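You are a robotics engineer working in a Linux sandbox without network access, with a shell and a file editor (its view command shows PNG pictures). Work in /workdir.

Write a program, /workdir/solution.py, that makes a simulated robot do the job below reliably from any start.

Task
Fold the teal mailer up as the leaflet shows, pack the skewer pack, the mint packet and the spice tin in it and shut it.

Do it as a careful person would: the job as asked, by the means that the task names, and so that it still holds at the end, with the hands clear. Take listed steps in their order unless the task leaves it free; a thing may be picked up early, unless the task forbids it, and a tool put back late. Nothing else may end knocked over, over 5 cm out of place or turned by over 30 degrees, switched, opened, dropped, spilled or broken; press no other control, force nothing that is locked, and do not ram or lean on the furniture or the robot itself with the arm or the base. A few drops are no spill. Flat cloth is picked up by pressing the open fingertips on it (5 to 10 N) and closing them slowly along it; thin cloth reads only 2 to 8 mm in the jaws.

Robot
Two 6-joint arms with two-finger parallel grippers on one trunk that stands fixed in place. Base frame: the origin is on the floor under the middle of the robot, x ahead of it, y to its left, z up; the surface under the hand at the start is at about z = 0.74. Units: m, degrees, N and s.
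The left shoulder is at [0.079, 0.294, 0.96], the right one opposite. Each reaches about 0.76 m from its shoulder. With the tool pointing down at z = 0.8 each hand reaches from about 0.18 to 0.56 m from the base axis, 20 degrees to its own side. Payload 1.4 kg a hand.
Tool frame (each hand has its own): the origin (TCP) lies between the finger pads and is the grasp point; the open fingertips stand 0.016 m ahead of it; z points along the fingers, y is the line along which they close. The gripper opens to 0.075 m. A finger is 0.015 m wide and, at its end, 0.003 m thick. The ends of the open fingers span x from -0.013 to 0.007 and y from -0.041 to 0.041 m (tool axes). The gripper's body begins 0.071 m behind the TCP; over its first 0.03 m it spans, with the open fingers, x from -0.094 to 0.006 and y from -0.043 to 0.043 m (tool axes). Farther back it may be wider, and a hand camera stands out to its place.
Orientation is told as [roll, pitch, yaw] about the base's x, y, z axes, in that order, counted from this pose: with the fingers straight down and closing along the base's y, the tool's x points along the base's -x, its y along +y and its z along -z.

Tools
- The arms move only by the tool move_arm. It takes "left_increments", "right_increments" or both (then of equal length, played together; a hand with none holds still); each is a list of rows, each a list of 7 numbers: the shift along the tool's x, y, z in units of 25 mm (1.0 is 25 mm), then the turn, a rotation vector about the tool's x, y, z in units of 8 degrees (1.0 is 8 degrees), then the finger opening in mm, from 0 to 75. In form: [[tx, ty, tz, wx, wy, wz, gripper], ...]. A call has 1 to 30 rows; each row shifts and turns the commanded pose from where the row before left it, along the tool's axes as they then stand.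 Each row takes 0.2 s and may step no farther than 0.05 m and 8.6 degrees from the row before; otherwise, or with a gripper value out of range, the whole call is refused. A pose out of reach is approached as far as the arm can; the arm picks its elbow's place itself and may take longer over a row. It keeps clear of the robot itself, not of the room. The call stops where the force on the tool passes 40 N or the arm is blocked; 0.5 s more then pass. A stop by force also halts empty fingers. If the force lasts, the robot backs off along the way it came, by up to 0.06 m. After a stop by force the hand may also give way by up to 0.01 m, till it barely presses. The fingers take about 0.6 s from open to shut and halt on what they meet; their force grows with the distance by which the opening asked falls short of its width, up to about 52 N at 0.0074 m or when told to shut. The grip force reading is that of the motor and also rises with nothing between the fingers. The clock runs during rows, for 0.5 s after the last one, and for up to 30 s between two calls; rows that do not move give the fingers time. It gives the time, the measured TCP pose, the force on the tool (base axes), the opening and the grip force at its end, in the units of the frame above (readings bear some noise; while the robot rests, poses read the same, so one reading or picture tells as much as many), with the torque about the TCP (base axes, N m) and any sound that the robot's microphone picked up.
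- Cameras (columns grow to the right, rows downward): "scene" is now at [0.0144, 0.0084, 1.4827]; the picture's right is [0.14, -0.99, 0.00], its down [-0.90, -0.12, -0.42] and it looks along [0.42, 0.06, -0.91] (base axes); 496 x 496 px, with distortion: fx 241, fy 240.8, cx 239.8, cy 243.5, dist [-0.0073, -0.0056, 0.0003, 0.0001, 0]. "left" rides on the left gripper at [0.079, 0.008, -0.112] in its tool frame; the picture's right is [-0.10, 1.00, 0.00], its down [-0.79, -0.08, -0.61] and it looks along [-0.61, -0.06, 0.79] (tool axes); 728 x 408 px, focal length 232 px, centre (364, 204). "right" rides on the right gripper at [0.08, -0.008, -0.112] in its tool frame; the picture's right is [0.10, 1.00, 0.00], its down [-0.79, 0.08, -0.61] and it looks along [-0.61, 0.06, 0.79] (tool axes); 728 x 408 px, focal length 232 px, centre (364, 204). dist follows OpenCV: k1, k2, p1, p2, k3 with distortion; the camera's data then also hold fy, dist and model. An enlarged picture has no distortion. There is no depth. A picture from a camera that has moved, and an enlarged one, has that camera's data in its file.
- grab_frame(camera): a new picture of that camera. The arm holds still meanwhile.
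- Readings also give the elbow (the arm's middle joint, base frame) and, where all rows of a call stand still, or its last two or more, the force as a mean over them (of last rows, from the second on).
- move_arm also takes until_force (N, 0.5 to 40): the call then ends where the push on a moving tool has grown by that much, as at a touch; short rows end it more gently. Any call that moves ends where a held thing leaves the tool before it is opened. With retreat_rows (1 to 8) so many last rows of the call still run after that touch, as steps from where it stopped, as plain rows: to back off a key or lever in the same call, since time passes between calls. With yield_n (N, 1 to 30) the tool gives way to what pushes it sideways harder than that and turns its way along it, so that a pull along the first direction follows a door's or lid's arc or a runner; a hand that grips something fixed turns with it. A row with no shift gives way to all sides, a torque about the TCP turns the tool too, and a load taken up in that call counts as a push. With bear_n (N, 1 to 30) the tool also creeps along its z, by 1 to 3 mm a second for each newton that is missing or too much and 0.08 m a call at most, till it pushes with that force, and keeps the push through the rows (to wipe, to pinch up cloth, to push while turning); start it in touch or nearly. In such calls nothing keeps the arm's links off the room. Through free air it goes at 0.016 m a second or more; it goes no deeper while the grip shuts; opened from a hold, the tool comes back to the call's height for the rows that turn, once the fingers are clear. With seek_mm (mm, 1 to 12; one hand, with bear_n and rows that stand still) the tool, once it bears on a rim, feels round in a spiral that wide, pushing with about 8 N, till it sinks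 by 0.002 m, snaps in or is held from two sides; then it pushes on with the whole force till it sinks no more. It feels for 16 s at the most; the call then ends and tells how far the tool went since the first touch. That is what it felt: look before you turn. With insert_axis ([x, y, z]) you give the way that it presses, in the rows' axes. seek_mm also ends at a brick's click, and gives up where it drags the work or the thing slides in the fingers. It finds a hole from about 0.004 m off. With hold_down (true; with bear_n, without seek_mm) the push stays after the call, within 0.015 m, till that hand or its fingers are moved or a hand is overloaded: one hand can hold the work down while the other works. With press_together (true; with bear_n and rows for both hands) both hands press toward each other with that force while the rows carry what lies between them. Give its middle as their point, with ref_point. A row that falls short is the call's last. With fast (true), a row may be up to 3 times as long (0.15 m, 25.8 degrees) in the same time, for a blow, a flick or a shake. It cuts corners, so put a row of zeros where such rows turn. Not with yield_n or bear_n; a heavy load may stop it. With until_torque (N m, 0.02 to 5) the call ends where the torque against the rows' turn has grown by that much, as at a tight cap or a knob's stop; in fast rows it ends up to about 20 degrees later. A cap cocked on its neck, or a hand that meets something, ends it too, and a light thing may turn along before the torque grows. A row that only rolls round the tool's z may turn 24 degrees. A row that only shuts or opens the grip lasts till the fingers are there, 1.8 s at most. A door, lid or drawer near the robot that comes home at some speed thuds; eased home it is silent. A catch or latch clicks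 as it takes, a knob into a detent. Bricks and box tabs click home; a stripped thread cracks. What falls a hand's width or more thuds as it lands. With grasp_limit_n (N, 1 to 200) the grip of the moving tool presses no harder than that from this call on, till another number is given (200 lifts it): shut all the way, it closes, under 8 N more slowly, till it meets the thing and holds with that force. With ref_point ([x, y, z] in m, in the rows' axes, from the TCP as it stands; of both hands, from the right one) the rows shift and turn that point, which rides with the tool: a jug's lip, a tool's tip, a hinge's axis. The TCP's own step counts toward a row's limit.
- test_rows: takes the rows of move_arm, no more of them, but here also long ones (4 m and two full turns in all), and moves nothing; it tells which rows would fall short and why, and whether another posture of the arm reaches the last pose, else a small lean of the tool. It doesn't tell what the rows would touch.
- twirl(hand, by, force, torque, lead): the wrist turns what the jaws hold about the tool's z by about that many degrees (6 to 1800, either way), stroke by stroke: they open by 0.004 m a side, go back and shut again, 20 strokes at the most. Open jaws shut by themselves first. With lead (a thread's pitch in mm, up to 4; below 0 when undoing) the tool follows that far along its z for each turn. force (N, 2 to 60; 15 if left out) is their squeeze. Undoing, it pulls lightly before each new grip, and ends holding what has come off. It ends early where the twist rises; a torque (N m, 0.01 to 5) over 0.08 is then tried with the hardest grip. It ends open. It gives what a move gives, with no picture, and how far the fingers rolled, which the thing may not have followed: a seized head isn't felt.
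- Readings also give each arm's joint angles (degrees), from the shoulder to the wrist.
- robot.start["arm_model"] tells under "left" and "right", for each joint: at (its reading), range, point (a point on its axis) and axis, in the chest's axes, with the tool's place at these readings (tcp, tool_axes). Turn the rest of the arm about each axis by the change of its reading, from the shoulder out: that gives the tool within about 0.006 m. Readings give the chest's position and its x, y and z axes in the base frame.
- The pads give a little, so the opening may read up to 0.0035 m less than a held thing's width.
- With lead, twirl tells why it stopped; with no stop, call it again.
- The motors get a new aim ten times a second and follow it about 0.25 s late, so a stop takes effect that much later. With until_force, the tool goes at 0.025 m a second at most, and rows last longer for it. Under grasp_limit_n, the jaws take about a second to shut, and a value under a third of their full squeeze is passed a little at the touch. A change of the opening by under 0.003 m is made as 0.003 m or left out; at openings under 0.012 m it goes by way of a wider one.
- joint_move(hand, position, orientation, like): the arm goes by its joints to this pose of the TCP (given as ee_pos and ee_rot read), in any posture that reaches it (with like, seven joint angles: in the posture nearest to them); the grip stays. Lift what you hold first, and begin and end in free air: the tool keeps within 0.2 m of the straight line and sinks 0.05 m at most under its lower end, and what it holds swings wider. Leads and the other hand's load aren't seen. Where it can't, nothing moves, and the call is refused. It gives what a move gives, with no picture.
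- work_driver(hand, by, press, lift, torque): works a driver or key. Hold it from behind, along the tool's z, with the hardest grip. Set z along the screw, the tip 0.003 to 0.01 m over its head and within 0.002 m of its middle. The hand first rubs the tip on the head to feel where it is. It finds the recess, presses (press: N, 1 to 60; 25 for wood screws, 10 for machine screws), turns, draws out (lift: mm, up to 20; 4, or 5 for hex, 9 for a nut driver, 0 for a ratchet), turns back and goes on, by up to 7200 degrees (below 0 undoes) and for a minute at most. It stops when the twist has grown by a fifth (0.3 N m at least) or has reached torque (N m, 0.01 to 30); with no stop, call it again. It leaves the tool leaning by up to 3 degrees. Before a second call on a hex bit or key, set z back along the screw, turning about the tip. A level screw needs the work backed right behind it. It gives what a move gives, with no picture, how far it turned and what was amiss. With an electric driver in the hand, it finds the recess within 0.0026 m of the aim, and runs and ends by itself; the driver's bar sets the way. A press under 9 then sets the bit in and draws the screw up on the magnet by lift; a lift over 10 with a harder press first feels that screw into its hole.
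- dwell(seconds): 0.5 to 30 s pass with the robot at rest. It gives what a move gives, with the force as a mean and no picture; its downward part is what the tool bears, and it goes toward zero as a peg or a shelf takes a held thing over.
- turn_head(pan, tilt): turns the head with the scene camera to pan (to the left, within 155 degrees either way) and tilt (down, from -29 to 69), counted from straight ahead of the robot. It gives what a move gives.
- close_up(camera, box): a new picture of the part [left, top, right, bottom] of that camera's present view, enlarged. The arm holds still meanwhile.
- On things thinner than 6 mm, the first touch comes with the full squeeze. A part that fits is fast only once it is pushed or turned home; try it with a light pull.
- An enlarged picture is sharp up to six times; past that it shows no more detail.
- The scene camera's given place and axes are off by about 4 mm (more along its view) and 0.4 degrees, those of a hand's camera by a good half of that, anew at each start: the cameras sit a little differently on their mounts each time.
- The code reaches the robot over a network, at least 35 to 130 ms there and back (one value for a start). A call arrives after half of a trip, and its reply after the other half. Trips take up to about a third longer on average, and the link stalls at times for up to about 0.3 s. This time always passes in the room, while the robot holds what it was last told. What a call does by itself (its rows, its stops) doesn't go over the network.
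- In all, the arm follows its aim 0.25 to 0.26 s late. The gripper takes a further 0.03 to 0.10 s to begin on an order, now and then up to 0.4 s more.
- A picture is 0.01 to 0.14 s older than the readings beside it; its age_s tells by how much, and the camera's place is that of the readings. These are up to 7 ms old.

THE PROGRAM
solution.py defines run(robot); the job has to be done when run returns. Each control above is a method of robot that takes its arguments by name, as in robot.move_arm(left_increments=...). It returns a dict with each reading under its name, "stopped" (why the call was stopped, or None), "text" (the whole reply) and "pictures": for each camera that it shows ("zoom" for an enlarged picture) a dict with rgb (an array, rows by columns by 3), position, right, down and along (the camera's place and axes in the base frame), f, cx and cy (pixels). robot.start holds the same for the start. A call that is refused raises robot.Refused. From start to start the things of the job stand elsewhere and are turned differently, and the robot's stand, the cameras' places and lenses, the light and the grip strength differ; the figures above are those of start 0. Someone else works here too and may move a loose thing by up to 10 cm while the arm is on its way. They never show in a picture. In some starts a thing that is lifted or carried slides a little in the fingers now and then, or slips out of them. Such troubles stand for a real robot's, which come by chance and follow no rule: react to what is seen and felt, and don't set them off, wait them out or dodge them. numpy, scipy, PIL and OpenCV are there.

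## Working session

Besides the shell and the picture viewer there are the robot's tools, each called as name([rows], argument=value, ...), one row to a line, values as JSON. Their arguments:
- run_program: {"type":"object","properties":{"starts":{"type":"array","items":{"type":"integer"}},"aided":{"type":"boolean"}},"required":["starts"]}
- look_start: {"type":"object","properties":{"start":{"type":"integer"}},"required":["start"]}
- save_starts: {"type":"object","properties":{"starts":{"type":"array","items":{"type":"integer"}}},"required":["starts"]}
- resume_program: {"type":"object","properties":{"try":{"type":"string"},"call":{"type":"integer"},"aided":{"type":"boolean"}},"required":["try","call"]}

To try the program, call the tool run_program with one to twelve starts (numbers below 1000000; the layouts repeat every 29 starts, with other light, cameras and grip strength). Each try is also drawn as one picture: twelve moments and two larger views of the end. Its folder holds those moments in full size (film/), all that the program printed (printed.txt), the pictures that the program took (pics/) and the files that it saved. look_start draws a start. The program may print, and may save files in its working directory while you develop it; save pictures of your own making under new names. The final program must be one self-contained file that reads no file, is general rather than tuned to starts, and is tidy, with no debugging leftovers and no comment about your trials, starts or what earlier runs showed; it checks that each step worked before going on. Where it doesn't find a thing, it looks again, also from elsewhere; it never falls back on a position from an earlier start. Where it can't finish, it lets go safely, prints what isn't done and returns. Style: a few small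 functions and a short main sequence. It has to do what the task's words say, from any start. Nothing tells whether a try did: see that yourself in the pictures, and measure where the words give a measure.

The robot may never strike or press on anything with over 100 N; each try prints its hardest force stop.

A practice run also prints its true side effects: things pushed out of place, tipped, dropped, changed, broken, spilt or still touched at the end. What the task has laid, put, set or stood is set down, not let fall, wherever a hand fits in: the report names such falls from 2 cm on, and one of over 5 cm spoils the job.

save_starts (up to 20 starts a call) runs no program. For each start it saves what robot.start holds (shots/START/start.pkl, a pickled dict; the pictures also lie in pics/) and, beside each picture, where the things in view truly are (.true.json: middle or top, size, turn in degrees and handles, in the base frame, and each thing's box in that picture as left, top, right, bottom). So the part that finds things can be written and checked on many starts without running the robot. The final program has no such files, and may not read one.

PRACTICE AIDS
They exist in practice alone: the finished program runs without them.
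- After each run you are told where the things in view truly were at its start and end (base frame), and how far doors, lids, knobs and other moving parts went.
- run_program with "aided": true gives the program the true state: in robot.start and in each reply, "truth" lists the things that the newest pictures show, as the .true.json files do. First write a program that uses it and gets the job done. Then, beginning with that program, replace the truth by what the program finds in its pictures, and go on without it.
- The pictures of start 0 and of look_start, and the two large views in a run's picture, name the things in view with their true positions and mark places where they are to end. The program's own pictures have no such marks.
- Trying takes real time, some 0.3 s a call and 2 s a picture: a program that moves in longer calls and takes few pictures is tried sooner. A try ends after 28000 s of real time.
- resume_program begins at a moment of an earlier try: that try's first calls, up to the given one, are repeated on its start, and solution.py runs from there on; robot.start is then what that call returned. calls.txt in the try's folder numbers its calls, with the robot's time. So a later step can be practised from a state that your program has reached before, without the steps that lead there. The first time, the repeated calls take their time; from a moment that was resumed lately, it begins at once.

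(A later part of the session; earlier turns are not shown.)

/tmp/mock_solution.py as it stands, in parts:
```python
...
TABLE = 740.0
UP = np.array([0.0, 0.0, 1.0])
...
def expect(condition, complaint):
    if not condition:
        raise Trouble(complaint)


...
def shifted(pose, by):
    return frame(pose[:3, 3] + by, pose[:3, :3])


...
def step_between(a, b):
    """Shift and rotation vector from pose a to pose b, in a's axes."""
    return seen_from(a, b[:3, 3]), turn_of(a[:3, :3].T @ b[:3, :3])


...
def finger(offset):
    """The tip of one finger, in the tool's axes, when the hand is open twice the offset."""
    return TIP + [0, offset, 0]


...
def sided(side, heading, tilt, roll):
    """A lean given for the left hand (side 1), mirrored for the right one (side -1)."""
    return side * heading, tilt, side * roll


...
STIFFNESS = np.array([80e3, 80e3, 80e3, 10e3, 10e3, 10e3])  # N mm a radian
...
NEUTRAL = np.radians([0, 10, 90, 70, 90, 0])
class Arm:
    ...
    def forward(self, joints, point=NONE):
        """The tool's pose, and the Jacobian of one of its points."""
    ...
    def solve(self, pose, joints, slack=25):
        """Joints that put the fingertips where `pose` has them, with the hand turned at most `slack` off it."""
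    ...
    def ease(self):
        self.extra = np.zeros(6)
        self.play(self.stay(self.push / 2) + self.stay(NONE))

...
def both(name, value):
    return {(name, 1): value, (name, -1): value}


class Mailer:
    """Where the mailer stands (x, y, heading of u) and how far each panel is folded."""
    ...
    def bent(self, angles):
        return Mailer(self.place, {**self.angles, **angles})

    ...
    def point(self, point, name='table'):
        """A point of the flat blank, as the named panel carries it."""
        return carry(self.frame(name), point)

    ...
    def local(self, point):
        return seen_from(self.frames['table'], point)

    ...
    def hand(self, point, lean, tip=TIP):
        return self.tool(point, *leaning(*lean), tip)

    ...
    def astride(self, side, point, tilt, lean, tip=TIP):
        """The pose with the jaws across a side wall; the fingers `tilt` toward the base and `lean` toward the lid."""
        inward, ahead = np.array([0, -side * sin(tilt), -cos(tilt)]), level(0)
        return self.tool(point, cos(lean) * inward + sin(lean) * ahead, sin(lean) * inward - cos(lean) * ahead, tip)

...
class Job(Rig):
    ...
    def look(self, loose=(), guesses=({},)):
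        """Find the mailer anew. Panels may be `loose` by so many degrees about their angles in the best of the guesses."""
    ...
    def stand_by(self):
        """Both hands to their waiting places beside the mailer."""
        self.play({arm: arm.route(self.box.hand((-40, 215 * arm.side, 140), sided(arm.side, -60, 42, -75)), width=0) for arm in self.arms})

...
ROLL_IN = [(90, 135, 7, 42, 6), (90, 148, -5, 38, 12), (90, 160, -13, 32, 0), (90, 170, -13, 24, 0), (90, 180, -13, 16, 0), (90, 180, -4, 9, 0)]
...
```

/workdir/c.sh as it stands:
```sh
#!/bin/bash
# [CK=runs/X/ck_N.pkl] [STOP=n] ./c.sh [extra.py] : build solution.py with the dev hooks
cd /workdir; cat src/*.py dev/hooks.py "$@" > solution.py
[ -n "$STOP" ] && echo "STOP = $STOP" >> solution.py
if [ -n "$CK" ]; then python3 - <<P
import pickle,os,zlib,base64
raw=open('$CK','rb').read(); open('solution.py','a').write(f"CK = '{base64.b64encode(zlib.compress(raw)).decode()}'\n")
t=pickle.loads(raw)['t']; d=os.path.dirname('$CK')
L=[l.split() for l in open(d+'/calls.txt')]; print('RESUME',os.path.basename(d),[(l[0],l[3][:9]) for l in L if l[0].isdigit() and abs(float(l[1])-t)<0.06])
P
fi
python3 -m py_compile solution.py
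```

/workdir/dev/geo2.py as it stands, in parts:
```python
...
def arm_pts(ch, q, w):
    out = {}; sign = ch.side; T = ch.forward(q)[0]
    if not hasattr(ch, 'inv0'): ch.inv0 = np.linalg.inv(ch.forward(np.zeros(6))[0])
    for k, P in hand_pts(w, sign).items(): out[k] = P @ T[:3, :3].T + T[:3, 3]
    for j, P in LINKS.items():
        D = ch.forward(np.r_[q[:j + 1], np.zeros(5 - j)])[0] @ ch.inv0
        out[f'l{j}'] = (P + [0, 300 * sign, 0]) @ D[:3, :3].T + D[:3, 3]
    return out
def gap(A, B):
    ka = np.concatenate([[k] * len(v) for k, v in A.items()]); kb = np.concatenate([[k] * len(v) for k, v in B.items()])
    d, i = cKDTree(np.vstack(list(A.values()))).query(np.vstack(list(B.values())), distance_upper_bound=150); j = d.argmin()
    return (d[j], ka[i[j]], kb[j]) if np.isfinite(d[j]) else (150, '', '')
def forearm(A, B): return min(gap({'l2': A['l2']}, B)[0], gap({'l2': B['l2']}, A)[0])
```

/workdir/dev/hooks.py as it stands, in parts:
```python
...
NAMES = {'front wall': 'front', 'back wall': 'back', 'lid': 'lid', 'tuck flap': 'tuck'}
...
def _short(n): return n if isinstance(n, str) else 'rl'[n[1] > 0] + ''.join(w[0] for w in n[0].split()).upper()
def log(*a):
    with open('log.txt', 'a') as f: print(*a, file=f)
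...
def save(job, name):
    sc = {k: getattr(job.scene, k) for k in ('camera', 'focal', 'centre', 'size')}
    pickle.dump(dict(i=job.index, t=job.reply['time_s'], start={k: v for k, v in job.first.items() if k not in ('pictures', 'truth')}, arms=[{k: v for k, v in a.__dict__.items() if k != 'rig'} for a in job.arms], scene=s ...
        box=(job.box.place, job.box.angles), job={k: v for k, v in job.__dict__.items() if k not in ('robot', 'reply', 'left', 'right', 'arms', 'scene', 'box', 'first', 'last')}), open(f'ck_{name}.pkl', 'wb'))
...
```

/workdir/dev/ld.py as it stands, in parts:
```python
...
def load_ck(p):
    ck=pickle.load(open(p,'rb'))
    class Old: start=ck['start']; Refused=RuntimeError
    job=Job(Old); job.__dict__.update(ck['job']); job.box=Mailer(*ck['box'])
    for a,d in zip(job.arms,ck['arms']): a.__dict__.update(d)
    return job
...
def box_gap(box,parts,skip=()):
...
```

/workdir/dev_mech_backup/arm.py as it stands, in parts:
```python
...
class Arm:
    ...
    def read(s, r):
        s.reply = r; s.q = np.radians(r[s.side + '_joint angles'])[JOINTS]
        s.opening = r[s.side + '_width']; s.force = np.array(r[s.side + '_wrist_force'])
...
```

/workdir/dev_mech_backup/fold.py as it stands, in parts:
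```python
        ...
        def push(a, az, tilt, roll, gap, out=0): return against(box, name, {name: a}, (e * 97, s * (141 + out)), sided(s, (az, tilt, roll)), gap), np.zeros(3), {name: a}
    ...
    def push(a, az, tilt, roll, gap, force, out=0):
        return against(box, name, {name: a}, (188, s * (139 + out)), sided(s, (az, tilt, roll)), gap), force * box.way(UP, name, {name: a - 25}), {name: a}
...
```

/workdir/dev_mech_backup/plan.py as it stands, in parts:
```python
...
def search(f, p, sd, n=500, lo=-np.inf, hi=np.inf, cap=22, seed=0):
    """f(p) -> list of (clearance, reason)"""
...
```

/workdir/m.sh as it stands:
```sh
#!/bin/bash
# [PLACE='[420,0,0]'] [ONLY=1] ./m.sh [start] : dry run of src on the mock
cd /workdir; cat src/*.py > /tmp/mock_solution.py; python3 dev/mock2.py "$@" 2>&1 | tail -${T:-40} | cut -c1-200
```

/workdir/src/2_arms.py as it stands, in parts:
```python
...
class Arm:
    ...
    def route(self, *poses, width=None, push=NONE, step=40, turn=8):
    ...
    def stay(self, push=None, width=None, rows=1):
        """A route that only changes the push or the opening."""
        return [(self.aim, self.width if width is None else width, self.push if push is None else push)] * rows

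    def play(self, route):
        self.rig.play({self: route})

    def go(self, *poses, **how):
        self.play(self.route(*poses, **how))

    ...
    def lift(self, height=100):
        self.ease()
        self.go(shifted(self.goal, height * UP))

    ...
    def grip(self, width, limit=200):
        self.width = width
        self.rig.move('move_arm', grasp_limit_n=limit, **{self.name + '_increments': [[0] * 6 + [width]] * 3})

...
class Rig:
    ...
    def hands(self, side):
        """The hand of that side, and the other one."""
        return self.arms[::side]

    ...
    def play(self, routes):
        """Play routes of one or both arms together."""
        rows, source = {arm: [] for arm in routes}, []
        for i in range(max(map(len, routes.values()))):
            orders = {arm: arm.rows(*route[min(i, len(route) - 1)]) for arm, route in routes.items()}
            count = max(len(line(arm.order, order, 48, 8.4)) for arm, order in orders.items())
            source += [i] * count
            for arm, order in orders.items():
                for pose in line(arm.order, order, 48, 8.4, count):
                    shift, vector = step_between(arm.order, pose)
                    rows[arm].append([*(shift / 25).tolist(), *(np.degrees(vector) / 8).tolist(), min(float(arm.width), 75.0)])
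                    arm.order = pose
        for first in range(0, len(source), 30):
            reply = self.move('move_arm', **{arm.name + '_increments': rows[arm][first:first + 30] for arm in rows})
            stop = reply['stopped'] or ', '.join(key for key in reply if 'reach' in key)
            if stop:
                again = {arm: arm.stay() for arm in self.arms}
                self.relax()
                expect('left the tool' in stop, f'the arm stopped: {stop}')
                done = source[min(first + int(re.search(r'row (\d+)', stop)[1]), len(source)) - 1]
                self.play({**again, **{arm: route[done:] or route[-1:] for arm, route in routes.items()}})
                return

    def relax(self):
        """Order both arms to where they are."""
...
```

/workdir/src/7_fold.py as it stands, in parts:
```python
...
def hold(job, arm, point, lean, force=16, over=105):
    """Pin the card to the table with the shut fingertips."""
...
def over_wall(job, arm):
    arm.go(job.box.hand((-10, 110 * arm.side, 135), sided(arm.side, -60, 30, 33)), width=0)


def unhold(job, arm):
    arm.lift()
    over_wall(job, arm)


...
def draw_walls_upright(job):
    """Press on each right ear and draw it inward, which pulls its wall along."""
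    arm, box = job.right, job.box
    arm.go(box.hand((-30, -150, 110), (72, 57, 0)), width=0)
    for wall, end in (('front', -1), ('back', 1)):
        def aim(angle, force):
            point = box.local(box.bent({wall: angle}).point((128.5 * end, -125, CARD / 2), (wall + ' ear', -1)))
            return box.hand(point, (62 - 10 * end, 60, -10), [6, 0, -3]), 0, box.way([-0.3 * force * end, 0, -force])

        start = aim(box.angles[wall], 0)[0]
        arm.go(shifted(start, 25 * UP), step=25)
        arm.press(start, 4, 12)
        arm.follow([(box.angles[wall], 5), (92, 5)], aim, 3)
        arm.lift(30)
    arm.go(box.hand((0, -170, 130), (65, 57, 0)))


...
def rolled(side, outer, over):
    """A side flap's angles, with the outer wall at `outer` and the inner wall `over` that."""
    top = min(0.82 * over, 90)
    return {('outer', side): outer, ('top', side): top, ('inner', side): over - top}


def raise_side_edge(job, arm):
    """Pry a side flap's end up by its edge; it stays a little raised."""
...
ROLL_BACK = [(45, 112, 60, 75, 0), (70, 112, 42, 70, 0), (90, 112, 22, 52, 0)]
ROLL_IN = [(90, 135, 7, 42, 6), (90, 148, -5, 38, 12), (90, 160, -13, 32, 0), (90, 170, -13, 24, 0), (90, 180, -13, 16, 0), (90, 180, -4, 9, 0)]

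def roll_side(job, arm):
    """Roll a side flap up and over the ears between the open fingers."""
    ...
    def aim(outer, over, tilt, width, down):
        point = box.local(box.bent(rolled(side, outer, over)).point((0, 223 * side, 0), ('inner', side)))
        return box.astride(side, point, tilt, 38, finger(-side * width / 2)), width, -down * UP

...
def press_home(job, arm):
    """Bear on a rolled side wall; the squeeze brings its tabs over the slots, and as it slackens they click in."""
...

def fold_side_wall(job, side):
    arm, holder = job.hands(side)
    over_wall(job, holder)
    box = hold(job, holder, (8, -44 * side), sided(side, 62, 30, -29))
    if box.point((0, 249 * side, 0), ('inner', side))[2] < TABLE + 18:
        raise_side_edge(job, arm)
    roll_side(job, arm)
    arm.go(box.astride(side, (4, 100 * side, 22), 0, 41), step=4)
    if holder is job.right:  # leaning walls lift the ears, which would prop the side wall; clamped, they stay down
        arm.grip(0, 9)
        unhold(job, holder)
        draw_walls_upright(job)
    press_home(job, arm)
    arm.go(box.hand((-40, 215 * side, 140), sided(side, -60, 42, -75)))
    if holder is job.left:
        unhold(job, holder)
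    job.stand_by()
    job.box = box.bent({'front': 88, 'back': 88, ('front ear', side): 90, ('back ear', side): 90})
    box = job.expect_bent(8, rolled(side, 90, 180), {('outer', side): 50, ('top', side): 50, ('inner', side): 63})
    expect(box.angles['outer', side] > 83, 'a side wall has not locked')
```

```bash
cd /workdir; d=$(ls -d runs/* | tail -1); grep -v "reach:\|raise_side\|relax\|lift:\|over_wall\|hold:\|stand_b" $d/log.txt | sed 's/<fold_side_wall:[0-9]*//; s/follow:306<//' | cut -c1-150
```

```text
560 STEP 9 lock the left wall
  599 roll_side:1262 L p-9,256,33 e-9,-3,-9 w0 F2,0,3 |
  605 roll_side:1264 L p-2,218,16 e-2,-2,0 w0 F1,4,4 | lT=27 lI=9
  607 glide:312 L p2,204,59 e2,3,-3 w16 F4,2,-8 | lO=19 lT=32
  609 glide:312 L p1,173,79 e1,2,0 w50 F1,4,4 | lO=43 lT=36 lI=12
  611 glide:312 L p0,127,83 e0,-1,2 w75 F-4,3,6 | lO=69
  613 glide:312 L p2,85,76 e2,1,5 w75 F-5,5,7 | lBE=94 lO=91 lT=38
  614 glide:312 L p7,78,68 e7,-1,11 w63 F-2,4,-2 | lFE=100 lBE=102 lT=63 lI=17
  616 glide:312 L p-1,83,38 e-1,-3,-4 w41 F-3,3,2 | lFE=91 lBE=92 lO=89 lT=78 lI=63
  619 glide:312 L p-24,98,15 e-24,7,-24 w37 F-2,5,6 | lFE=89 lBE=89 lI=92
  621 glide:312 L p-10,96,31 e-10,0,-6 w32 F-6,6,2 | lT=73 lI=95
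  623 glide:312 L p-8,99,31 e-8,0,-3 w24 F-3,-2,6 | lFE=92 lBE=92 lT=70 lI=103
  625 glide:312 L p-4,102,32 e-4,0,0 w17 F2,-5,2 | lFE=90 lBE=90 lT=68 lI=112 x=434
  627 glide:312 L p-2,100,31 e-2,1,1 w10 F3,-4,-1 | lT=60 lI=119 yaw=2
  629 fold_side_wall:1288 L p1,99,26 e-3,-1,4 w8 F-1,0,1 | lT=65 lI=114 x=436  STOP stopped in row 3 (left hand): the held thing left the tool; the co
  632 fold_side_wall:1288 L p2,99,26 e-2,-1,4 w8 F0,-2,10 R p8,-46,5 e1,-2,0 w0 F-5,-2,19 |
  633 grip:289 L p2,99,26 e-2,-1,4 w9 F-2,-1,10 |
  638 draw_walls_upright:1192 R p-29,-156,106 e1,-6,-4 w0 F1,0,2 |
  640 draw_walls_upright:1199 R p-44,-82,90 e-5,-2,-1 w0 F1,-2,4 |
  643 press:273<draw_walls_upright:1200 R p-38,-80,69 e2,1,2 w0 F0,-1,9 |
  644 draw_walls_upright:1201 R p-27,-81,66 e2,-1,3 w0 F-8,-1,8 | front=91 rFE=93
  648 draw_walls_upright:1199 R p52,-84,92 e-3,0,0 w0 F-6,-4,2 |
  653 press:273<draw_walls_upright:1200 R p56,-82,70 e2,1,3 w0 F-1,-1,7 | rBE=92
  654 draw_walls_upright:1201 R p47,-83,67 e2,1,4 w0 F8,2,1 | back=90 rBE=90
  657 draw_walls_upright:1203 R p12,-177,135 e12,-7,5 w0 F-1,1,-3 | lW=8
  660 press_home:1273 L p-10,104,11 e-14,4,-11 w12 F0,0,18 | front=83 back=84 lT=68 lI=112 y=23 yaw=4
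  662 press_home:1273 L p-14,103,8 e-18,3,-14 w12 F0,-2,19 | base=2
  664 press_home:1273 L p-14,102,9 e-18,2,-13 w12 F-1,-1,20 | lT=66
  665 ease:277<press_home:1276 L p-5,102,15 e-9,2,-7 w12 F0,-1,2 | x=443
  667 grip:289<press_home:1277 L p0,101,18 e-4,1,-4 w36 F0,0,2 | lT=60 lI=98 y=34 yaw=2 base=0
  668 press_home:1278 L p7,99,99 e3,-1,2 w36 F0,0,-5 | back=82 lT=57 yaw=-1 base=14
  670 fold_side_wall:1294 L p-39,223,131 e1,8,-9 w36 F-6,-2,-2 | front=81 lT=53 lI=96 x=368 y=144 yaw=-3 base=34
674 LOOK expect_bent:796 [547.6 184.4  44.7] d159,51,29 base=0(55) front=88(82) back=87(82) lFE=90 lBE=90 lW=10 lO=82(90) lT=85(58) lI=90(122) rFE=90(
  686 grip:289<retreat:1477 L p-94,156,134 e1,1,-1 w28 F1,1,1 | lFE=88 lBE=85 lO=53 lT=38 lI=70 x=299 y=137 yaw=-23 base=81
  688 retreat:1478 L p-90,180,164 e0,-1,-1 w28 F0,-2,-4 |
  691 grip:289<retreat:1477 R p-377,-176,142 e0,1,0 w20 F0,0,0 |
  692 retreat:1478 R p-403,-189,174 e0,-4,3 w20 F0,2,-5 |
```

```bash
cd /workdir && python3 - <<'E'
p='src/7_fold.py'; s=open(p).read()
s=s.replace("point((0, 223 * side, 0), ('inner', side)))\n        return box.astride","point((22, 223 * side, 0), ('inner', side)))\n        return box.astride")
s=s.replace("ROLL_IN = [(90, 135, 7, 42, 6), (90, 148, -5, 38, 12), (90, 160, -13, 32, 0)","ROLL_IN = [(90, 135, 7, 42, 5), (90, 148, -5, 38, 9), (90, 160, -13, 32, 0)")
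a=s.index('def fold_side_wall(')
s=s[:a]+'''def hold_base(job, holder):
    over_wall(job, holder)
    return hold(job, holder, (8, 44 * holder.side), sided(holder.side, -62, 30, 29))


def fold_side_wall(job, side):
    arm, holder = job.hands(side)
    if hold_base(job, holder).point((0, 249 * side, 0), ('inner', side))[2] < TABLE + 18:
        raise_side_edge(job, arm)
    roll_side(job, arm)
    job.box = job.box.bent({**rolled(side, 90, 180), ('front ear', side): 90, ('back ear', side): 90})
    arm.go(job.box.astride(side, (26, 100 * side, 15), 0, 41), step=4)
    if holder is job.right:  # leaning walls lift the ears, which would prop the side wall; clamped, they stay down
        arm.grip(0, 9)
        holder.lift()
        draw_walls_upright(job)
        job.box = job.box.bent({'front': 88, 'back': 88})
        hold_base(job, holder)
    press_home(job, arm)
    arm.go(job.box.hand((-40, 215 * side, 140), sided(side, -60, 42, -75)))
    unhold(job, holder)
    job.stand_by()
    box = job.look({'front': 4, 'back': 4, **dict.fromkeys(rolled(side, 0, 0), 8)},
                   [{}, {('outer', side): 50, ('top', side): 50, ('inner', side): 63}])
    expect(box.angles['outer', side] > 83, 'a side wall has not locked')
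'''
open(p,'w').write(s)
p='src/2_arms.py'; s=open(p).read()
s=s.replace('''                again = {arm: arm.stay() for arm in self.arms}
                self.relax()
                expect('left the tool' in stop, f'the arm stopped: {stop}')
                done = source[min(first + int(re.search(r'row (\\d+)', stop)[1]), len(source)) - 1]
                self.play({**again, **{arm: route[done:] or route[-1:] for arm, route in routes.items()}})
                return
''','''                holding = {arm: arm.stay() for arm in self.arms if arm not in routes and arm.push.any()}
                self.relax()
                if holding:
                    self.play(holding)
                expect('left the tool' in stop, f'the arm stopped: {stop}')
                done = source[min(first + int(re.search(r'row (\\d+)', stop)[1]), len(source)) - 1]
                self.play({arm: route[done:] or route[-1:] for arm, route in routes.items()})
                return
''')
open(p,'w').write(s)
E
PLACE='[430,0,0]' STEPS='[9,10]' STATE=1 ./m.sh 0 2>&1 | tail -32
```

```text
0 edge 204 at [430.   0.   0.]
The mailer is folded, packed and shut.
glide arms 2 l3-l3 at 312
fold_side_wall hit ('front ear', 1) 0 left body 90 at 1294
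fold_side_wall hit ('top', 1) 0 left body 90 at 1297
fold_side_wall hit ('inner', 1) 4 left body 90 at 1297
draw_walls_upright hit ('top', 1) 0 left body 90 at 1194,1201,1202,1203,1204,1205
draw_walls_upright hit ('inner', 1) 4 left body 90 at 1194,1201,1202,1203,1204,1205
draw_walls_upright hit ('wing', -1) 0 right body 0 at 1203,1204
over_wall hit ('top', 1) 0 left body 90 at 1050
over_wall hit ('inner', 1) 4 left body 90 at 1050
hold hit ('top', 1) 0 left body 90 at 1043<hold_base:1285,1044<hold_base:1285
hold hit ('inner', 1) 4 left body 90 at 1043<hold_base:1285,1044<hold_base:1285
hold hit tuck 0 right l3 0 at 1044<hold_base:1285
hold hit front 2 right body 92 at 1044<hold_base:1285
press_home hit ('top', 1) 0 left body 90 at 1275,1278
press_home hit ('front ear', 1) 0 left body 90 at 1278
fold_side_wall hit ('front ear', -1) 0 right body 90 at 1294
press_home hit ('top', -1) 0 right body 90 at 1275,1278
press_home hit ('front ear', -1) 0 right body 90 at 1278
mock ok 174 s
```

```bash
cd /workdir && cat dev/ld.py; cat dev/geo2.py
```

```text
import pickle,glob,sys,time
for f in sorted(glob.glob('/workdir/src/*.py')): exec(open(f).read())
np.set_printoptions(precision=1,suppress=True,linewidth=200)
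def load_ck(p):
    ck=pickle.load(open(p,'rb'))
    class Old: start=ck['start']; Refused=RuntimeError
    job=Job(Old); job.__dict__.update(ck['job']); job.box=Mailer(*ck['box'])
    for a,d in zip(job.arms,ck['arms']): a.__dict__.update(d)
    return job
exec(open('/workdir/dev/geo2.py').read())
def box_gap(box,parts,skip=()):
    best=(99,'','')
    for k,X in parts.items():
        if k in skip or k=='l1': continue
        for n,p in PANELS.items():
            Y=seen_from(box.frame(n),X); d=np.hypot(np.maximum((Y[:,:2]@p.sides[:,:2].T+p.sides[:,2]).max(1),0),np.maximum(abs(Y[:,2]-1.5)-1.5,0)).min()
            if d<best[0]: best=(round(d),k,n)
    return best
"""offline surface points of arm and hand"""
from scipy.spatial import cKDTree
def _boxpts(lo, hi, n=12):
    g = [np.linspace(a, b, max(2, int(abs(b - a) / n) + 2)) for a, b in zip(lo, hi)]
    P = np.stack(np.meshgrid(*g, indexing='ij'), -1).reshape(-1, 3)
    return P[((P == lo) | (P == hi)).any(1)]
def _cyl(a, b, r, n=12):
    a, b = np.array(a, float), np.array(b, float); d = (b - a) / np.linalg.norm(b - a); e = np.cross(d, [.3, .5, .8]); e /= np.linalg.norm(e); f = np.cross(d, e)
    t = np.linspace(0, 1, int(np.linalg.norm(b - a) / n) + 2); w = np.linspace(0, 2 * np.pi, max(5, int(6.3 * r / n)), endpoint=False)
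    ring = np.outer(np.cos(w), e) + np.outer(np.sin(w), f)
    return np.vstack([a + (b - a) * k + r * ring for k in t] + [a + r / 2 * ring, b + r / 2 * ring])
_Z = np.arange(16, -56, -3.); _X = np.interp(-_Z, [-16, 0, 20, 32, 44], [-6, -22, -43, -58, -94]); _Y = np.interp(-_Z, [-16, 0, 20, 42, 55], [3, 7, 14, 25, 27])
FINGER = np.array([(x, y, z) for z, x0, y0 in zip(_Z, _X, _Y) for x in np.linspace(x0, 6, max(3, int((6 - x0) / 7))) for y in (0, y0)])
BODY = np.vstack([_boxpts([-94, -45, -85], [6, 45, -56]), _cyl([-44, 0, -85], [-44, 0, -196], 29), _boxpts([-92, -15, -105], [-72, 15, -85])])
def hand_pts(w, sign=1):
    cam = np.vstack([_cyl([-15, 0, -125], [80, 8 * sign, -125], 6), _boxpts([78, 8 * sign - 13, -133], [104, 8 * sign + 13, -106])])
    return {'finger': np.vstack([FINGER + [0, w / 2, 0], FINGER * [1, -1, 1] - [0, w / 2, 0]]) , 'body': BODY, 'cam': cam}
LINKS = {1: _cyl([80, 0, 960], [80, 0, 1224], 42, 20), 2: np.vstack([_cyl([80, 0, 1224], [20, 0, 1280], 38, 20), _cyl([20, 0, 1280], [20, 0, 1469], 32, 15), _cyl([20, -35, 1469], [20, 35, 1469], 32)]),
         3: np.vstack([_cyl([20, 0, 1469], [-45, 0, 1500], 25), _cyl([-19, 0, 1543], [-80, 0, 1543], 30)])}
def arm_pts(ch, q, w):
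    out = {}; sign = ch.side; T = ch.forward(q)[0]
    if not hasattr(ch, 'inv0'): ch.inv0 = np.linalg.inv(ch.forward(np.zeros(6))[0])
    for k, P in hand_pts(w, sign).items(): out[k] = P @ T[:3, :3].T + T[:3, 3]
    for j, P in LINKS.items():
        D = ch.forward(np.r_[q[:j + 1], np.zeros(5 - j)])[0] @ ch.inv0
        out[f'l{j}'] = (P + [0, 300 * sign, 0]) @ D[:3, :3].T + D[:3, 3]
    return out
def gap(A, B):
    ka = np.concatenate([[k] * len(v) for k, v in A.items()]); kb = np.concatenate([[k] * len(v) for k, v in B.items()])
    d, i = cKDTree(np.vstack(list(A.values()))).query(np.vstack(list(B.values())), distance_upper_bound=150); j = d.argmin()
    return (d[j], ka[i[j]], kb[j]) if np.isfinite(d[j]) else (150, '', '')
def forearm(A, B): return min(gap({'l2': A['l2']}, B)[0], gap({'l2': B['l2']}, A)[0])
```

```bash
cd /workdir && cat > /tmp/s1.py <<'E'
exec(open('/workdir/dev/ld.py').read())
job=load_ck('/workdir/runs/070_start12/ck_9.pkl')
for a in job.arms: a.errors[:]=0
base=Mailer([430,0,0]).bent({**both('front ear',90),**both('back ear',90),('wing',1):10})
side=1; arm,holder=job.hands(side)
rolls=[]; q=NEUTRAL
for outer,over,tilt,width,down in [(90,90,37,63,0)]+ROLL_IN:
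    pt=base.local(base.bent(rolled(side,outer,over)).point((22,223*side,0),('inner',side)))
    q=arm.solve(base.astride(side,pt,tilt,38,finger(-side*width/2)),q); P=arm_pts(arm,q,width); rolls.append(P); print(over,np.degrees(q), box_gap(base.bent({'front':84,'back':88,**rolled(side,0,0)}),P,('finger',)))
q=arm.solve(base.astride(side,(26,100,17),0,41),q); rolls.append(arm_pts(arm,q,9)); print(np.degrees(q))
def score(x,show=False):
    try: q=holder.solve(base.hand((x[0],x[1],5),tuple(x[2:])),NEUTRAL,2)
    except Trouble: return -99
    P=arm_pts(holder,q,0); P['finger']=P['finger'][P['finger'][:,2]>TABLE+25]
    C=arm_pts(holder,q+holder.forward(q)[1][:3].T@(-16*UP)/STIFFNESS,0)
    b=[box_gap(base.bent({'front':w,'back':w,**rolled(-1,90*k,180*k)}),P) for w,k in ((83,0),(90,1))]
    g=[gap(P,R) for R in rolls]; c=min(gap(C,R)[0] for R in rolls); f=min(forearm(C,R) for R in rolls)
    X=np.vstack([v for k,v in C.items() if k!='l1']); t=np.maximum(np.hypot(X[:,0],np.maximum(abs(X[:,1])-280,0))-160,X[:,2]-920).min()
    if show: print(np.round(x),b,min(g),'cmd',round(c),'fore',round(f),'trunk',round(t),np.degrees(q))
    return min(min(b)[0],min(g)[0]-2,c,f-35,t-20)
x=np.array([8,-44,62,30,-29.]); best=score(x,True); rng=np.random.default_rng(0)
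for i in range(150):
    y=np.round(x+rng.normal(size=5)*[4,3,4,2,5]); s=score(y)
    if s>best: x,best=y,s
score(x,True)
E
python3 /tmp/s1.py
```

```text
90 [ 20.5  27.9 133.2 -30.8  76.8  39.8] (3, 'body', ('wing', 1))
135 [ 31.5  29.2 120.2  -5.7 103.9  29.4] (4, 'body', ('wing', 1))
148 [ 35.4  32.5 113.6   3.5 114.3  26.9] (7, 'body', ('wing', 1))
160 [ 37.6  35.6 109.    9.1 121.1  25.7] (10, 'body', ('wing', 1))
170 [ 37.3  35.7 109.8   8.1 120.9  25.3] (9, 'body', ('wing', 1))
180 [ 36.9  35.6 110.5   7.2 120.7  24.9] (8, 'body', ('wing', 1))
180 [ 34.1  32.7 115.9   0.  113.   26.2] (5, 'body', ('wing', 1))
[ 32.8  33.8 121.1 -11.  110.8  26. ]
[  8. -44.  62.  30. -29.] [(10, 'body', ('front ear', -1)), (3, 'body', 'front')] (np.float64(1.9627891511089623), np.str_('l3'), np.str_('l3')) cmd 47 fore 73 trunk 127 [ 32.9  38.5 110.4   4.4  75.9 -54.7]Traceback (most recent call last):
  File "/tmp/s1.py", line 23, in <module>
    y=np.round(x+rng.normal(size=5)*[4,3,4,2,5]); s=score(y)
                                                    ~~~~~^^^
  File "/tmp/s1.py", line 20, in score
    return min(min(b)[0],min(g)[0]-2,c,f-35,t-20)
               ~~~^^^
TypeError: '<' not supported between instances of 'str' and 'tuple'
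```

```bash
cd /workdir && sed -i 's/min(min(b)\[0\],min(g)\[0\]-2/min(b[0][0],b[1][0],min(k[0] for k in g)-2/; s/point((22,223/point((18,223/; s/(26,100,17)/(24,100,17)/; s/range(150)/range(250)/' /tmp/s1.py && python3 /tmp/s1.py | tail -2
```

```text
[  8. -44.  62.  30. -29.] [(10, 'body', ('front ear', -1)), (3, 'body', 'front')] (np.float64(5.7708327764883585), np.str_('l3'), np.str_('l3')) cmd 45 fore 71 trunk 127 [ 32.9  38.5 110.4   4.4  75.9 -54.7]
[  8. -44.  62.  30. -29.] [(10, 'body', ('front ear', -1)), (3, 'body', 'front')] (np.float64(5.7708327764883585), np.str_('l3'), np.str_('l3')) cmd 45 fore 71 trunk 127 [ 32.9  38.5 110.4   4.4  75.9 -54.7]
```

```bash
cd /workdir && sed -i 's/point((22, 223/point((18, 223/; s/(26, 100 \* side, 15)/(24, 100 * side, 17)/; s/(box.angles\[wall\], 5), (92, 5)/(box.angles[wall], 5), (90, 5)/' src/7_fold.py && CK=runs/070_start12/ck_9.pkl ./c.sh
```

```text
RESUME 070_start12 [('387', 'move_arm')]
```

resume_program(try="070_start12", call=387, aided=true)

```text
start 12: the program ran to its end; ended at 699 s after 99 calls; force stops 0; side effects: none; picture: runs/076_start12/film.png
truly, at the start (base frame, m): teal mailer middle [0.276, 0.117, 0.741], turned -91.0 degrees; skewer pack middle [0.376, -0.327, 0.748], turned -115.0 degrees; teal mailer inside top [0.28, 0.117, 0.743], turned -91.0 degrees; mint packet middle [0.438, 0.386, 0.748], turned 128.0 degrees; spice tin middle [0.227, 0.463, 0.748], turned 122.0 degrees; teal mailer right outer wall middle [0.274, -0.022, 0.741], turned to 0.0 degrees (shut 90.0, open 0.0); teal mailer right front ear middle [0.178, -0.009, 0.741], turned to -0.0 degrees (shut 90.0, open 0.0); teal mailer right wall top middle [0.273, -0.061, 0.741],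 turned to 0.0 degrees (shut 90.0, open 0.0); teal mailer front wall middle [0.179, 0.119, 0.741], turned to 0.0 degrees (shut 90.0, open 0.0); teal mailer right back ear middle [0.37, -0.012, 0.741], turned to 0.0 degrees (shut 90.0, open 0.0); teal mailer back wall middle [0.373, 0.115, 0.741], turned to -0.0 degrees (shut 90.0, open 0.0); teal mailer right inner wall middle [0.273, -0.099, 0.741], turned to 0.0 degrees (shut 90.0, open 0.0); teal mailer left inner wall middle [0.28, 0.333, 0.741], turned to 0.0 degrees (shut 90.0, open 0.0); teal mailer left wall top middle [0.279, 0.295, 0.741], turned to 0.0 degrees (shut 90.0, open 0.0); teal mailer right lid wing middle [0.467, -0.005, 0.741], turned to 0.0 degrees (shut 90.0, open 0.0); teal mailer left outer wall middle [0.278, 0.256, 0.741], turned to 0.0 degrees (shut 90.0, open 0.0)
truly, at the end (base frame, m): teal mailer middle [0.444, 0.019, 0.741], turned -89.0 degrees; skewer pack middle [0.375, -0.426, 0.748], turned -116.0 degrees; teal mailer inside top [0.448, 0.019, 0.743], turned -89.0 degrees; mint packet middle [0.483, 0.441, 0.748], turned 129.0 degrees; spice tin middle [0.287, 0.47, 0.748], turned 121.0 degrees
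truly, parts that move: teal mailer right outer wall turns from 90 (shut) to 0 (open) degrees: 0 at the start, 0 to 0.1 on the way, 0.1 at the end; teal mailer right front ear turns from 90 (shut) to 0 (open) degrees: -0 at the start, -0 to 93.7 on the way, 89.9 at the end; teal mailer right wall top turns from 90 (shut) to 0 (open) degrees: 0 at the start, 0 to 0 on the way, -0 at the end; teal mailer front wall turns from 90 (shut) to 0 (open) degrees: 0 at the start, 0 to 91.2 on the way, 82.8 at the end; teal mailer right back ear turns from 90 (shut) to 0 (open) degrees: 0 at the start, 0 to 90.1 on the way, 84.1 at the end; teal mailer back wall turns from 90 (shut) to 0 (open) degrees: -0 at the start, -0 to 90.3 on the way, 83.6 at the end; teal mailer right inner wall turns from 90 (shut) to 0 (open) degrees: 0 at the start, 0 to 0 on the way, -0 at the end; teal mailer left inner wall turns from 90 (shut) to 0 (open) degrees: 0 at the start, 0 to 119.3 on the way, 68.4 at the end
a side wall has not locked
Not done: lock the left wall, lock the right wall, pack the skewer pack, pack the mint packet, pack the spice tin, fold the tuck flap, fold the left wing, fold the right wing, shut the lid
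```

```bash
cd /workdir; d=$(ls -d runs/* | tail -1); grep -v "reach:\|raise_side\|relax\|lift:\|over_wall\|hold:\|stand_b" $d/log.txt | sed 's/<fold_side_wall:[0-9]*//; s/follow:306<//' | cut -c1-150
```

```text
560 STEP 9 lock the left wall
  599 roll_side:1264 L p9,257,33 e-9,-2,-9 w0 F2,0,4 |
  603 roll_side:1266 L p16,219,16 e-2,0,-1 w0 F2,3,2 | lO=2 lT=14 lI=20
  605 glide:312 L p16,203,54 e-2,3,-7 w15 F4,4,-7 | lO=18 lT=19 lI=24
  607 glide:312 L p17,173,75 e-1,2,-3 w50 F1,4,2 | lO=43 lT=21 lI=27
  609 glide:312 L p17,128,82 e-1,0,0 w75 F-3,3,6 | lO=72 lT=19 lI=25
  611 glide:312 L p17,86,73 e-1,2,2 w75 F-6,6,6 | lBE=94 lO=91 lT=25 lI=31
  613 glide:312 L p24,79,63 e6,-1,6 w62 F-1,3,-2 | lFE=97 lBE=98 lT=51 lI=38
  615 glide:312 L p11,86,34 e-7,0,-7 w42 F-3,3,3 | lFE=89 lBE=89 lO=88 lT=82 lI=64
  617 glide:312 L p-8,98,13 e-26,7,-26 w39 F-3,4,3 | lT=80 lI=89
  619 glide:312 L p-2,96,23 e-20,0,-15 w31 F-7,7,-1 | lFE=92 lBE=91 lO=90 lT=75 lI=95
  621 glide:312 L p11,101,26 e-7,2,-8 w22 F-1,-3,3 | lFE=90 lT=69 lI=108 x=436 yaw=2
  623 glide:312 L p13,102,27 e-5,0,-5 w17 F4,-4,0 | lT=67 lI=113
  626 glide:312 L p15,99,27 e-3,0,-4 w10 F4,-4,0 | lT=60 lI=119
  627 fold_side_wall:1294 L p18,99,21 e-6,-1,4 w10 F-5,-2,11 | lT=66 lI=114
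  628 grip:289 L p18,99,20 e-6,-1,3 w9 F-6,-2,11 |
  632 draw_walls_upright:1194 R p-28,-158,108 e2,-8,-2 w0 F8,-1,-1 |
  633 draw_walls_upright:1201 R p-45,-82,89 e-6,-2,-3 w0 F1,-1,4 |
  640 press:273<draw_walls_upright:1202 R p-40,-77,70 e-1,3,4 w0 F0,-2,8 | rFE=94
  641 draw_walls_upright:1203 R p-28,-81,67 e4,-1,3 w0 F-7,0,7 | front=91 rFE=90
  644 draw_walls_upright:1201 R p52,-82,93 e-3,2,1 w0 F-5,-2,3 |
  650 press:273<draw_walls_upright:1202 R p57,-85,68 e2,-2,2 w0 F-1,0,9 |
  651 draw_walls_upright:1203 R p47,-85,66 e-1,-1,2 w0 F7,0,1 | back=90 rBE=84
  654 draw_walls_upright:1205 R p5,-174,133 e5,-4,3 w0 F1,0,-5 |
  666 press_home:1275 L p6,96,16 e-3,-5,-1 w15 F-2,-1,21 | front=83 back=84 lT=72 lI=102
  668 press_home:1275 L p4,97,14 e-5,-4,-3 w15 F-2,-1,24 |
  670 press_home:1275 L p4,97,14 e-5,-4,-3 w15 F-2,0,23 |
  672 ease:277<press_home:1278 L p10,97,20 e1,-4,3 w15 F-2,-1,10 |
  673 grip:289<press_home:1279 L p13,94,22 e3,-8,5 w36 F-3,0,7 | lBE=89 lT=68 lI=93
  674 press_home:1280 L p10,100,87 e0,-2,-5 w36 F-2,1,-4 | lFE=88 lO=55 lT=44 lI=68
  676 fold_side_wall:1302 L p-38,221,133 e2,6,-7 w36 F-7,-3,0 |
683 LOOK fold_side_wall:1305 [442.1  12.9   0.9] d-2,-6,0 front=83 back=84 lFE=90 lBE=90 lW=9 lO=50 lT=50(44) lI=66 rFE=90 rBE=85 | 
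TROUBLE a side wall has not locked fold_side_wall:1307
  688 grip:289<retreat:1484 L p-47,215,137 e0,0,0 w20 F0,-1,1 |
  689 retreat:1485 L p-62,239,163 e-1,0,-4 w20 F0,-3,-3 |
  693 grip:289<retreat:1484 R p-37,-217,144 e0,0,0 w20 F0,-1,1 |
  694 retreat:1485 R p-44,-243,180 e7,-3,7 w20 F-1,1,-3 |
```

```bash
cd /workdir && python3 - <<'E'
p='src/7_fold.py'; s=open(p).read()
s=s.replace("ROLL_IN = [(90, 135, 7, 42, 5), (90, 148, -5, 38, 9), (90, 160, -13, 32, 0), (90, 170, -13, 24, 0), (90, 180, -13, 16, 0), (90, 180, -4, 9, 0)]",
"ROLL_IN = [(90, 135, 7, 42, 3), (90, 148, -5, 38, 5), (90, 160, -13, 32, 0), (90, 170, -13, 24, 0), (90, 180, -13, 16, 0)]")
s=s.replace("    arm.go(job.box.astride(side, (24, 100 * side, 17), 0, 41), step=4)\n","    arm.go(shifted(arm.goal, -12 * UP), step=4)\n")
s=s.replace("        arm.grip(0, 9)\n","")
open(p,'w').write(s)
E
cat > dev/x1.py <<'E'

def fine(job, tag, arm):
    T = {t['name'].replace('teal mailer ', ''): t for t in job.last.get('truth', [])}; c = arm.name[0]
    log('     ', tag, ' '.join(f"{_short(n)}={T[k]['now']:.1f}" for k, n in NAMES.items() if k in T and _short(n) in ('front', 'back', c + 'O', c + 'T', c + 'I')), f"w={arm.opening:.1f} g={job.reply[arm.name + '_gripper_force']}", np.degrees(step_between(arm.goal, arm.pose)[1]))

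def press_home(job, arm):
    job.heard = ''
    fine(job, 'start', arm)
    save(job, f'drawn{arm.side}')
    for force, width in ((4, 16), (8, 16), (12, 16), (15, 16), (18, 16), (18, 13), (21, 13), (21, 16)):
        if 'click' in job.heard: break
        with suppress(Trouble): arm.play(arm.stay(-force * UP, width, rows=3))
        fine(job, f'F{force} w{width}', arm)
    arm.ease()
    arm.grip(36); fine(job, 'open', arm)
    arm.go(shifted(arm.goal, 75 * UP), step=25); fine(job, 'up', arm)
E
CK=runs/070_start12/ck_9.pkl ./c.sh dev/x1.py
```

```text
RESUME 070_start12 [('387', 'move_arm')]
```

resume_program(try="070_start12", call=387, aided=true)

```text
start 12: the program ran to its end; ended at 648 s after 61 calls; force stops 0; side effects: none; picture: runs/077_start12/film.png
truly, at the start (base frame, m): teal mailer middle [0.276, 0.117, 0.741], turned -91.0 degrees; skewer pack middle [0.376, -0.327, 0.748], turned -115.0 degrees; teal mailer inside top [0.28, 0.117, 0.743], turned -91.0 degrees; mint packet middle [0.438, 0.386, 0.748], turned 128.0 degrees; spice tin middle [0.227, 0.463, 0.748], turned 122.0 degrees; teal mailer right outer wall middle [0.274, -0.022, 0.741], turned to 0.0 degrees (shut 90.0, open 0.0); teal mailer right front ear middle [0.178, -0.009, 0.741], turned to -0.0 degrees (shut 90.0, open 0.0); teal mailer right wall top middle [0.273, -0.061, 0.741], turned to 0.0 degrees (shut 90.0, open 0.0); teal mailer front wall middle [0.179, 0.119, 0.741], turned to 0.0 degrees (shut 90.0, open 0.0); teal mailer right back ear middle [0.37, -0.012, 0.741], turned to 0.0 degrees (shut 90.0, open 0.0); teal mailer back wall middle [0.373, 0.115, 0.741], turned to -0.0 degrees (shut 90.0, open 0.0); teal mailer right inner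 wall middle [0.273, -0.099, 0.741], turned to 0.0 degrees (shut 90.0, open 0.0); teal mailer left inner wall middle [0.28, 0.333, 0.741], turned to 0.0 degrees (shut 90.0, open 0.0); teal mailer left wall top middle [0.279, 0.295, 0.741], turned to 0.0 degrees (shut 90.0, open 0.0); teal mailer right lid wing middle [0.467, -0.005, 0.741], turned to 0.0 degrees (shut 90.0, open 0.0); teal mailer left outer wall middle [0.278, 0.256, 0.741], turned to 0.0 degrees (shut 90.0, open 0.0)
truly, at the end (base frame, m): teal mailer middle [0.404, 0.09, 0.801], turned -68.0 degrees; skewer pack middle [0.375, -0.426, 0.748], turned -116.0 degrees; teal mailer inside top [0.406, 0.091, 0.798], turned -68.0 degrees; mint packet middle [0.483, 0.441, 0.748], turned 129.0 degrees; spice tin middle [0.287, 0.47, 0.748], turned 121.0 degrees; teal mailer left wall top middle [0.402, 0.248, 0.815], turned to 43.6 degrees (shut 90.0, open 0.0); teal mailer left outer wall middle [0.382, 0.217, 0.808], turned to 52.0 degrees (shut 90.0, open 0.0); teal mailer left front ear middle [0.391, 0.194, 0.847], turned to 88.8 degrees (shut 90.0, open 0.0); teal mailer left inner wall middle [0.427, 0.222, 0.818], turned to 67.6 degrees (shut 90.0, open 0.0)
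truly, parts that move: teal mailer right outer wall turns from 90 (shut) to 0 (open) degrees: 0 at the start, 0 to 3.6 on the way, 3.6 at the end; teal mailer right front ear turns from 90 (shut) to 0 (open) degrees: -0 at the start, -0 to 90.7 on the way, 90.7 at the end; teal mailer right wall top turns from 90 (shut) to 0 (open) degrees: 0 at the start, 0 to 0 on the way, -0 at the end; teal mailer front wall turns from 90 (shut) to 0 (open) degrees: 0 at the start, 0 to 83.2 on the way, 83.1 at the end; teal mailer right back ear turns from 90 (shut) to 0 (open) degrees: 0 at the start, 0 to 90.1 on the way, 90.1 at the end; teal mailer back wall turns from 90 (shut) to 0 (open) degrees: -0 at the start, -0 to 83.8 on the way, 83.1 at the end; teal mailer right inner wall turns from 90 (shut) to 0 (open) degrees: 0 at the start, 0 to 0 on the way, 0 at the end; teal mailer left inner wall turns from 90 (shut) to 0 (open) degrees: 0 at the start, 0 to 116.4 on the way, 67.6 at the end
the arm stopped: right hand out of reach, approached as far as the arm can
Not done: lock the left wall, lock the right wall, pack the skewer pack, pack the mint packet, pack the spice tin, fold the tuck flap, fold the left wing, fold the right wing, shut the lid
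```

```bash
cd /workdir; d=$(ls -d runs/* | tail -1); grep -v "reach:\|raise_side\|relax\|lift:\|over_wall\|stand_b\|retreat\|roll_side" $d/log.txt | sed 's/<fold_side_wall:[0-9]*//; s/follow:306<//' | cut -c1-150
```

```text
560 STEP 9 lock the left wall
  565 hold:1043<hold_base:1285 R p4,-43,101 e-4,1,-4 w0 F-6,-4,-1 | back=84
  570 press:273<hold:1044 R p6,-46,4 e-2,-2,-1 w0 F-3,-1,21 |
570 LOOK hold:1045<hold_base:1285 [429.1  12.7   3.5] d-3,-6,0 front=84 back=84 lFE=93 lBE=93 lW=9 rFE=92 rBE=91 | 
  604 glide:312 L p18,203,57 e0,3,-5 w16 F4,3,-7 | lO=18 lT=32 lI=11
  606 glide:312 L p17,173,77 e-1,2,-2 w50 F1,3,4 | lO=43 lT=35
  607 glide:312 L p18,128,84 e0,0,3 w75 F-4,2,6 | lO=69
  609 glide:312 L p19,85,77 e1,1,7 w75 F-4,5,5 | lO=91 lT=37 lI=13
  611 glide:312 L p24,79,67 e6,-1,10 w63 F-3,2,-3 | lFE=99 lBE=100 lT=65 lI=17
  613 glide:312 L p25,82,47 e7,-4,6 w40 F-4,4,5 | lFE=95 lBE=96 lT=78 lI=54
  615 glide:312 L p13,87,32 e-5,-5,-8 w37 F-4,4,3 | lFE=89 lBE=90 lO=89 lT=80 lI=73
  617 glide:312 L p13,95,31 e-5,-1,-6 w32 F-5,7,2 | lI=85
  618 glide:312 L p15,99,32 e-3,0,-2 w24 F-2,-4,7 | lFE=92 lBE=92 lT=72 lI=100
  620 glide:312 L p16,101,33 e-2,-1,0 w20 F0,1,2 | lT=69 lI=109  STOP stopped in row 3 (left hand): the held thing left the tool; the commanded pose i
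  623 glide:312 R p5,-45,5 e-3,-1,0 w0 F-5,-3,19 |
  625 glide:312 L p18,99,33 e0,-3,1 w15 F3,-2,2 | lFE=90 lBE=90 lT=63 lI=116 x=435 yaw=2
  626 fold_side_wall:1294 L p18,100,31 e0,-2,11 w16 F-5,2,12 |
```

```bash
cd /workdir && tail -32 runs/077_start12/log.txt | cut -c1-200
```

```text
  604 follow:306<glide:312 L p18,203,57 e0,3,-5 w16 F4,3,-7 | lO=18 lT=32 lI=11
  606 follow:306<glide:312 L p17,173,77 e-1,2,-2 w50 F1,3,4 | lO=43 lT=35
  607 follow:306<glide:312 L p18,128,84 e0,0,3 w75 F-4,2,6 | lO=69
  609 follow:306<glide:312 L p19,85,77 e1,1,7 w75 F-4,5,5 | lO=91 lT=37 lI=13
  611 follow:306<glide:312 L p24,79,67 e6,-1,10 w63 F-3,2,-3 | lFE=99 lBE=100 lT=65 lI=17
  613 follow:306<glide:312 L p25,82,47 e7,-4,6 w40 F-4,4,5 | lFE=95 lBE=96 lT=78 lI=54
  615 follow:306<glide:312 L p13,87,32 e-5,-5,-8 w37 F-4,4,3 | lFE=89 lBE=90 lO=89 lT=80 lI=73
  617 follow:306<glide:312 L p13,95,31 e-5,-1,-6 w32 F-5,7,2 | lI=85
  618 follow:306<glide:312 L p15,99,32 e-3,0,-2 w24 F-2,-4,7 | lFE=92 lBE=92 lT=72 lI=100
  620 follow:306<glide:312 L p16,101,33 e-2,-1,0 w20 F0,1,2 | lT=69 lI=109  STOP stopped in row 3 (left hand): the held thing left the tool; the commanded pose is now the measured one
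  621 relax:370<follow:306 |
  622 relax:370<follow:306 |
  623 follow:306<glide:312 R p5,-45,5 e-3,-1,0 w0 F-5,-3,19 |
  625 follow:306<glide:312 L p18,99,33 e0,-3,1 w15 F3,-2,2 | lFE=90 lBE=90 lT=63 lI=116 x=435 yaw=2
  626 fold_side_wall:1294 L p18,100,31 e0,-2,11 w16 F-5,2,12 |
  627 ease:277<lift:280 R p10,-43,8 e2,1,3 w0 F-5,-4,3 |
  628 lift:281<fold_side_wall:1296 R p12,-42,62 e4,2,-43 w0 F0,0,-4 | x=437 y=17
  629 relax:370<lift:281 |
  630 relax:370<lift:281 |
TROUBLE the arm stopped: right hand out of reach, approached as far as the arm can lift:281<fold_side_wall:1296
  631 relax:370<retreat:1480 |
  632 relax:370<retreat:1480 |
  633 grip:289<retreat:1483 L p23,98,34 e1,0,1 w36 F0,0,1 | lI=103 y=21
  634 retreat:1484 L p-3,88,59 e-1,-5,-4 w36 F7,-4,-3 | lT=60 lI=94 rO=3 x=420 yaw=6 base=6
  635 ease:277<lift:280 L p-5,89,59 e-2,-4,-4 w36 F7,-4,-3 | x=418
  636 lift:281<retreat:1486 L p3,84,136 e5,-8,2 w36 F0,2,-3 | lT=55 lI=89 y=31 yaw=4 base=18
  638 grip:289<retreat:1483 R p8,-45,61 e0,0,0 w20 F0,0,0 | lO=87 x=410 y=36
  638 retreat:1484 R p3,-59,100 e5,4,5 w20 F6,4,0 | lI=87 x=407 y=34 base=20
  640 ease:277<lift:280 R p0,-60,99 e1,2,3 w20 F4,4,-1 |
  640 lift:281<retreat:1486 R p7,-57,174 e8,5,9 w20 F0,2,-2 |
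  647 stand_back:802<retreat:1488 L p-217,512,206 e25,-3,-14 w36 F0,-1,-4 R p-319,-537,222 e1,0,1 w20 F2,-4,1 | lBE=87 lO=52 lT=44 lI=68 x=404 y=90 yaw=22 base=76
  648 stand_back:802<retreat:1488 L p-243,516,214 e-1,0,-5 w36 F0,-1,-5 R p-320,-535,222 e0,2,1 w20 F4,-6,2 |
```

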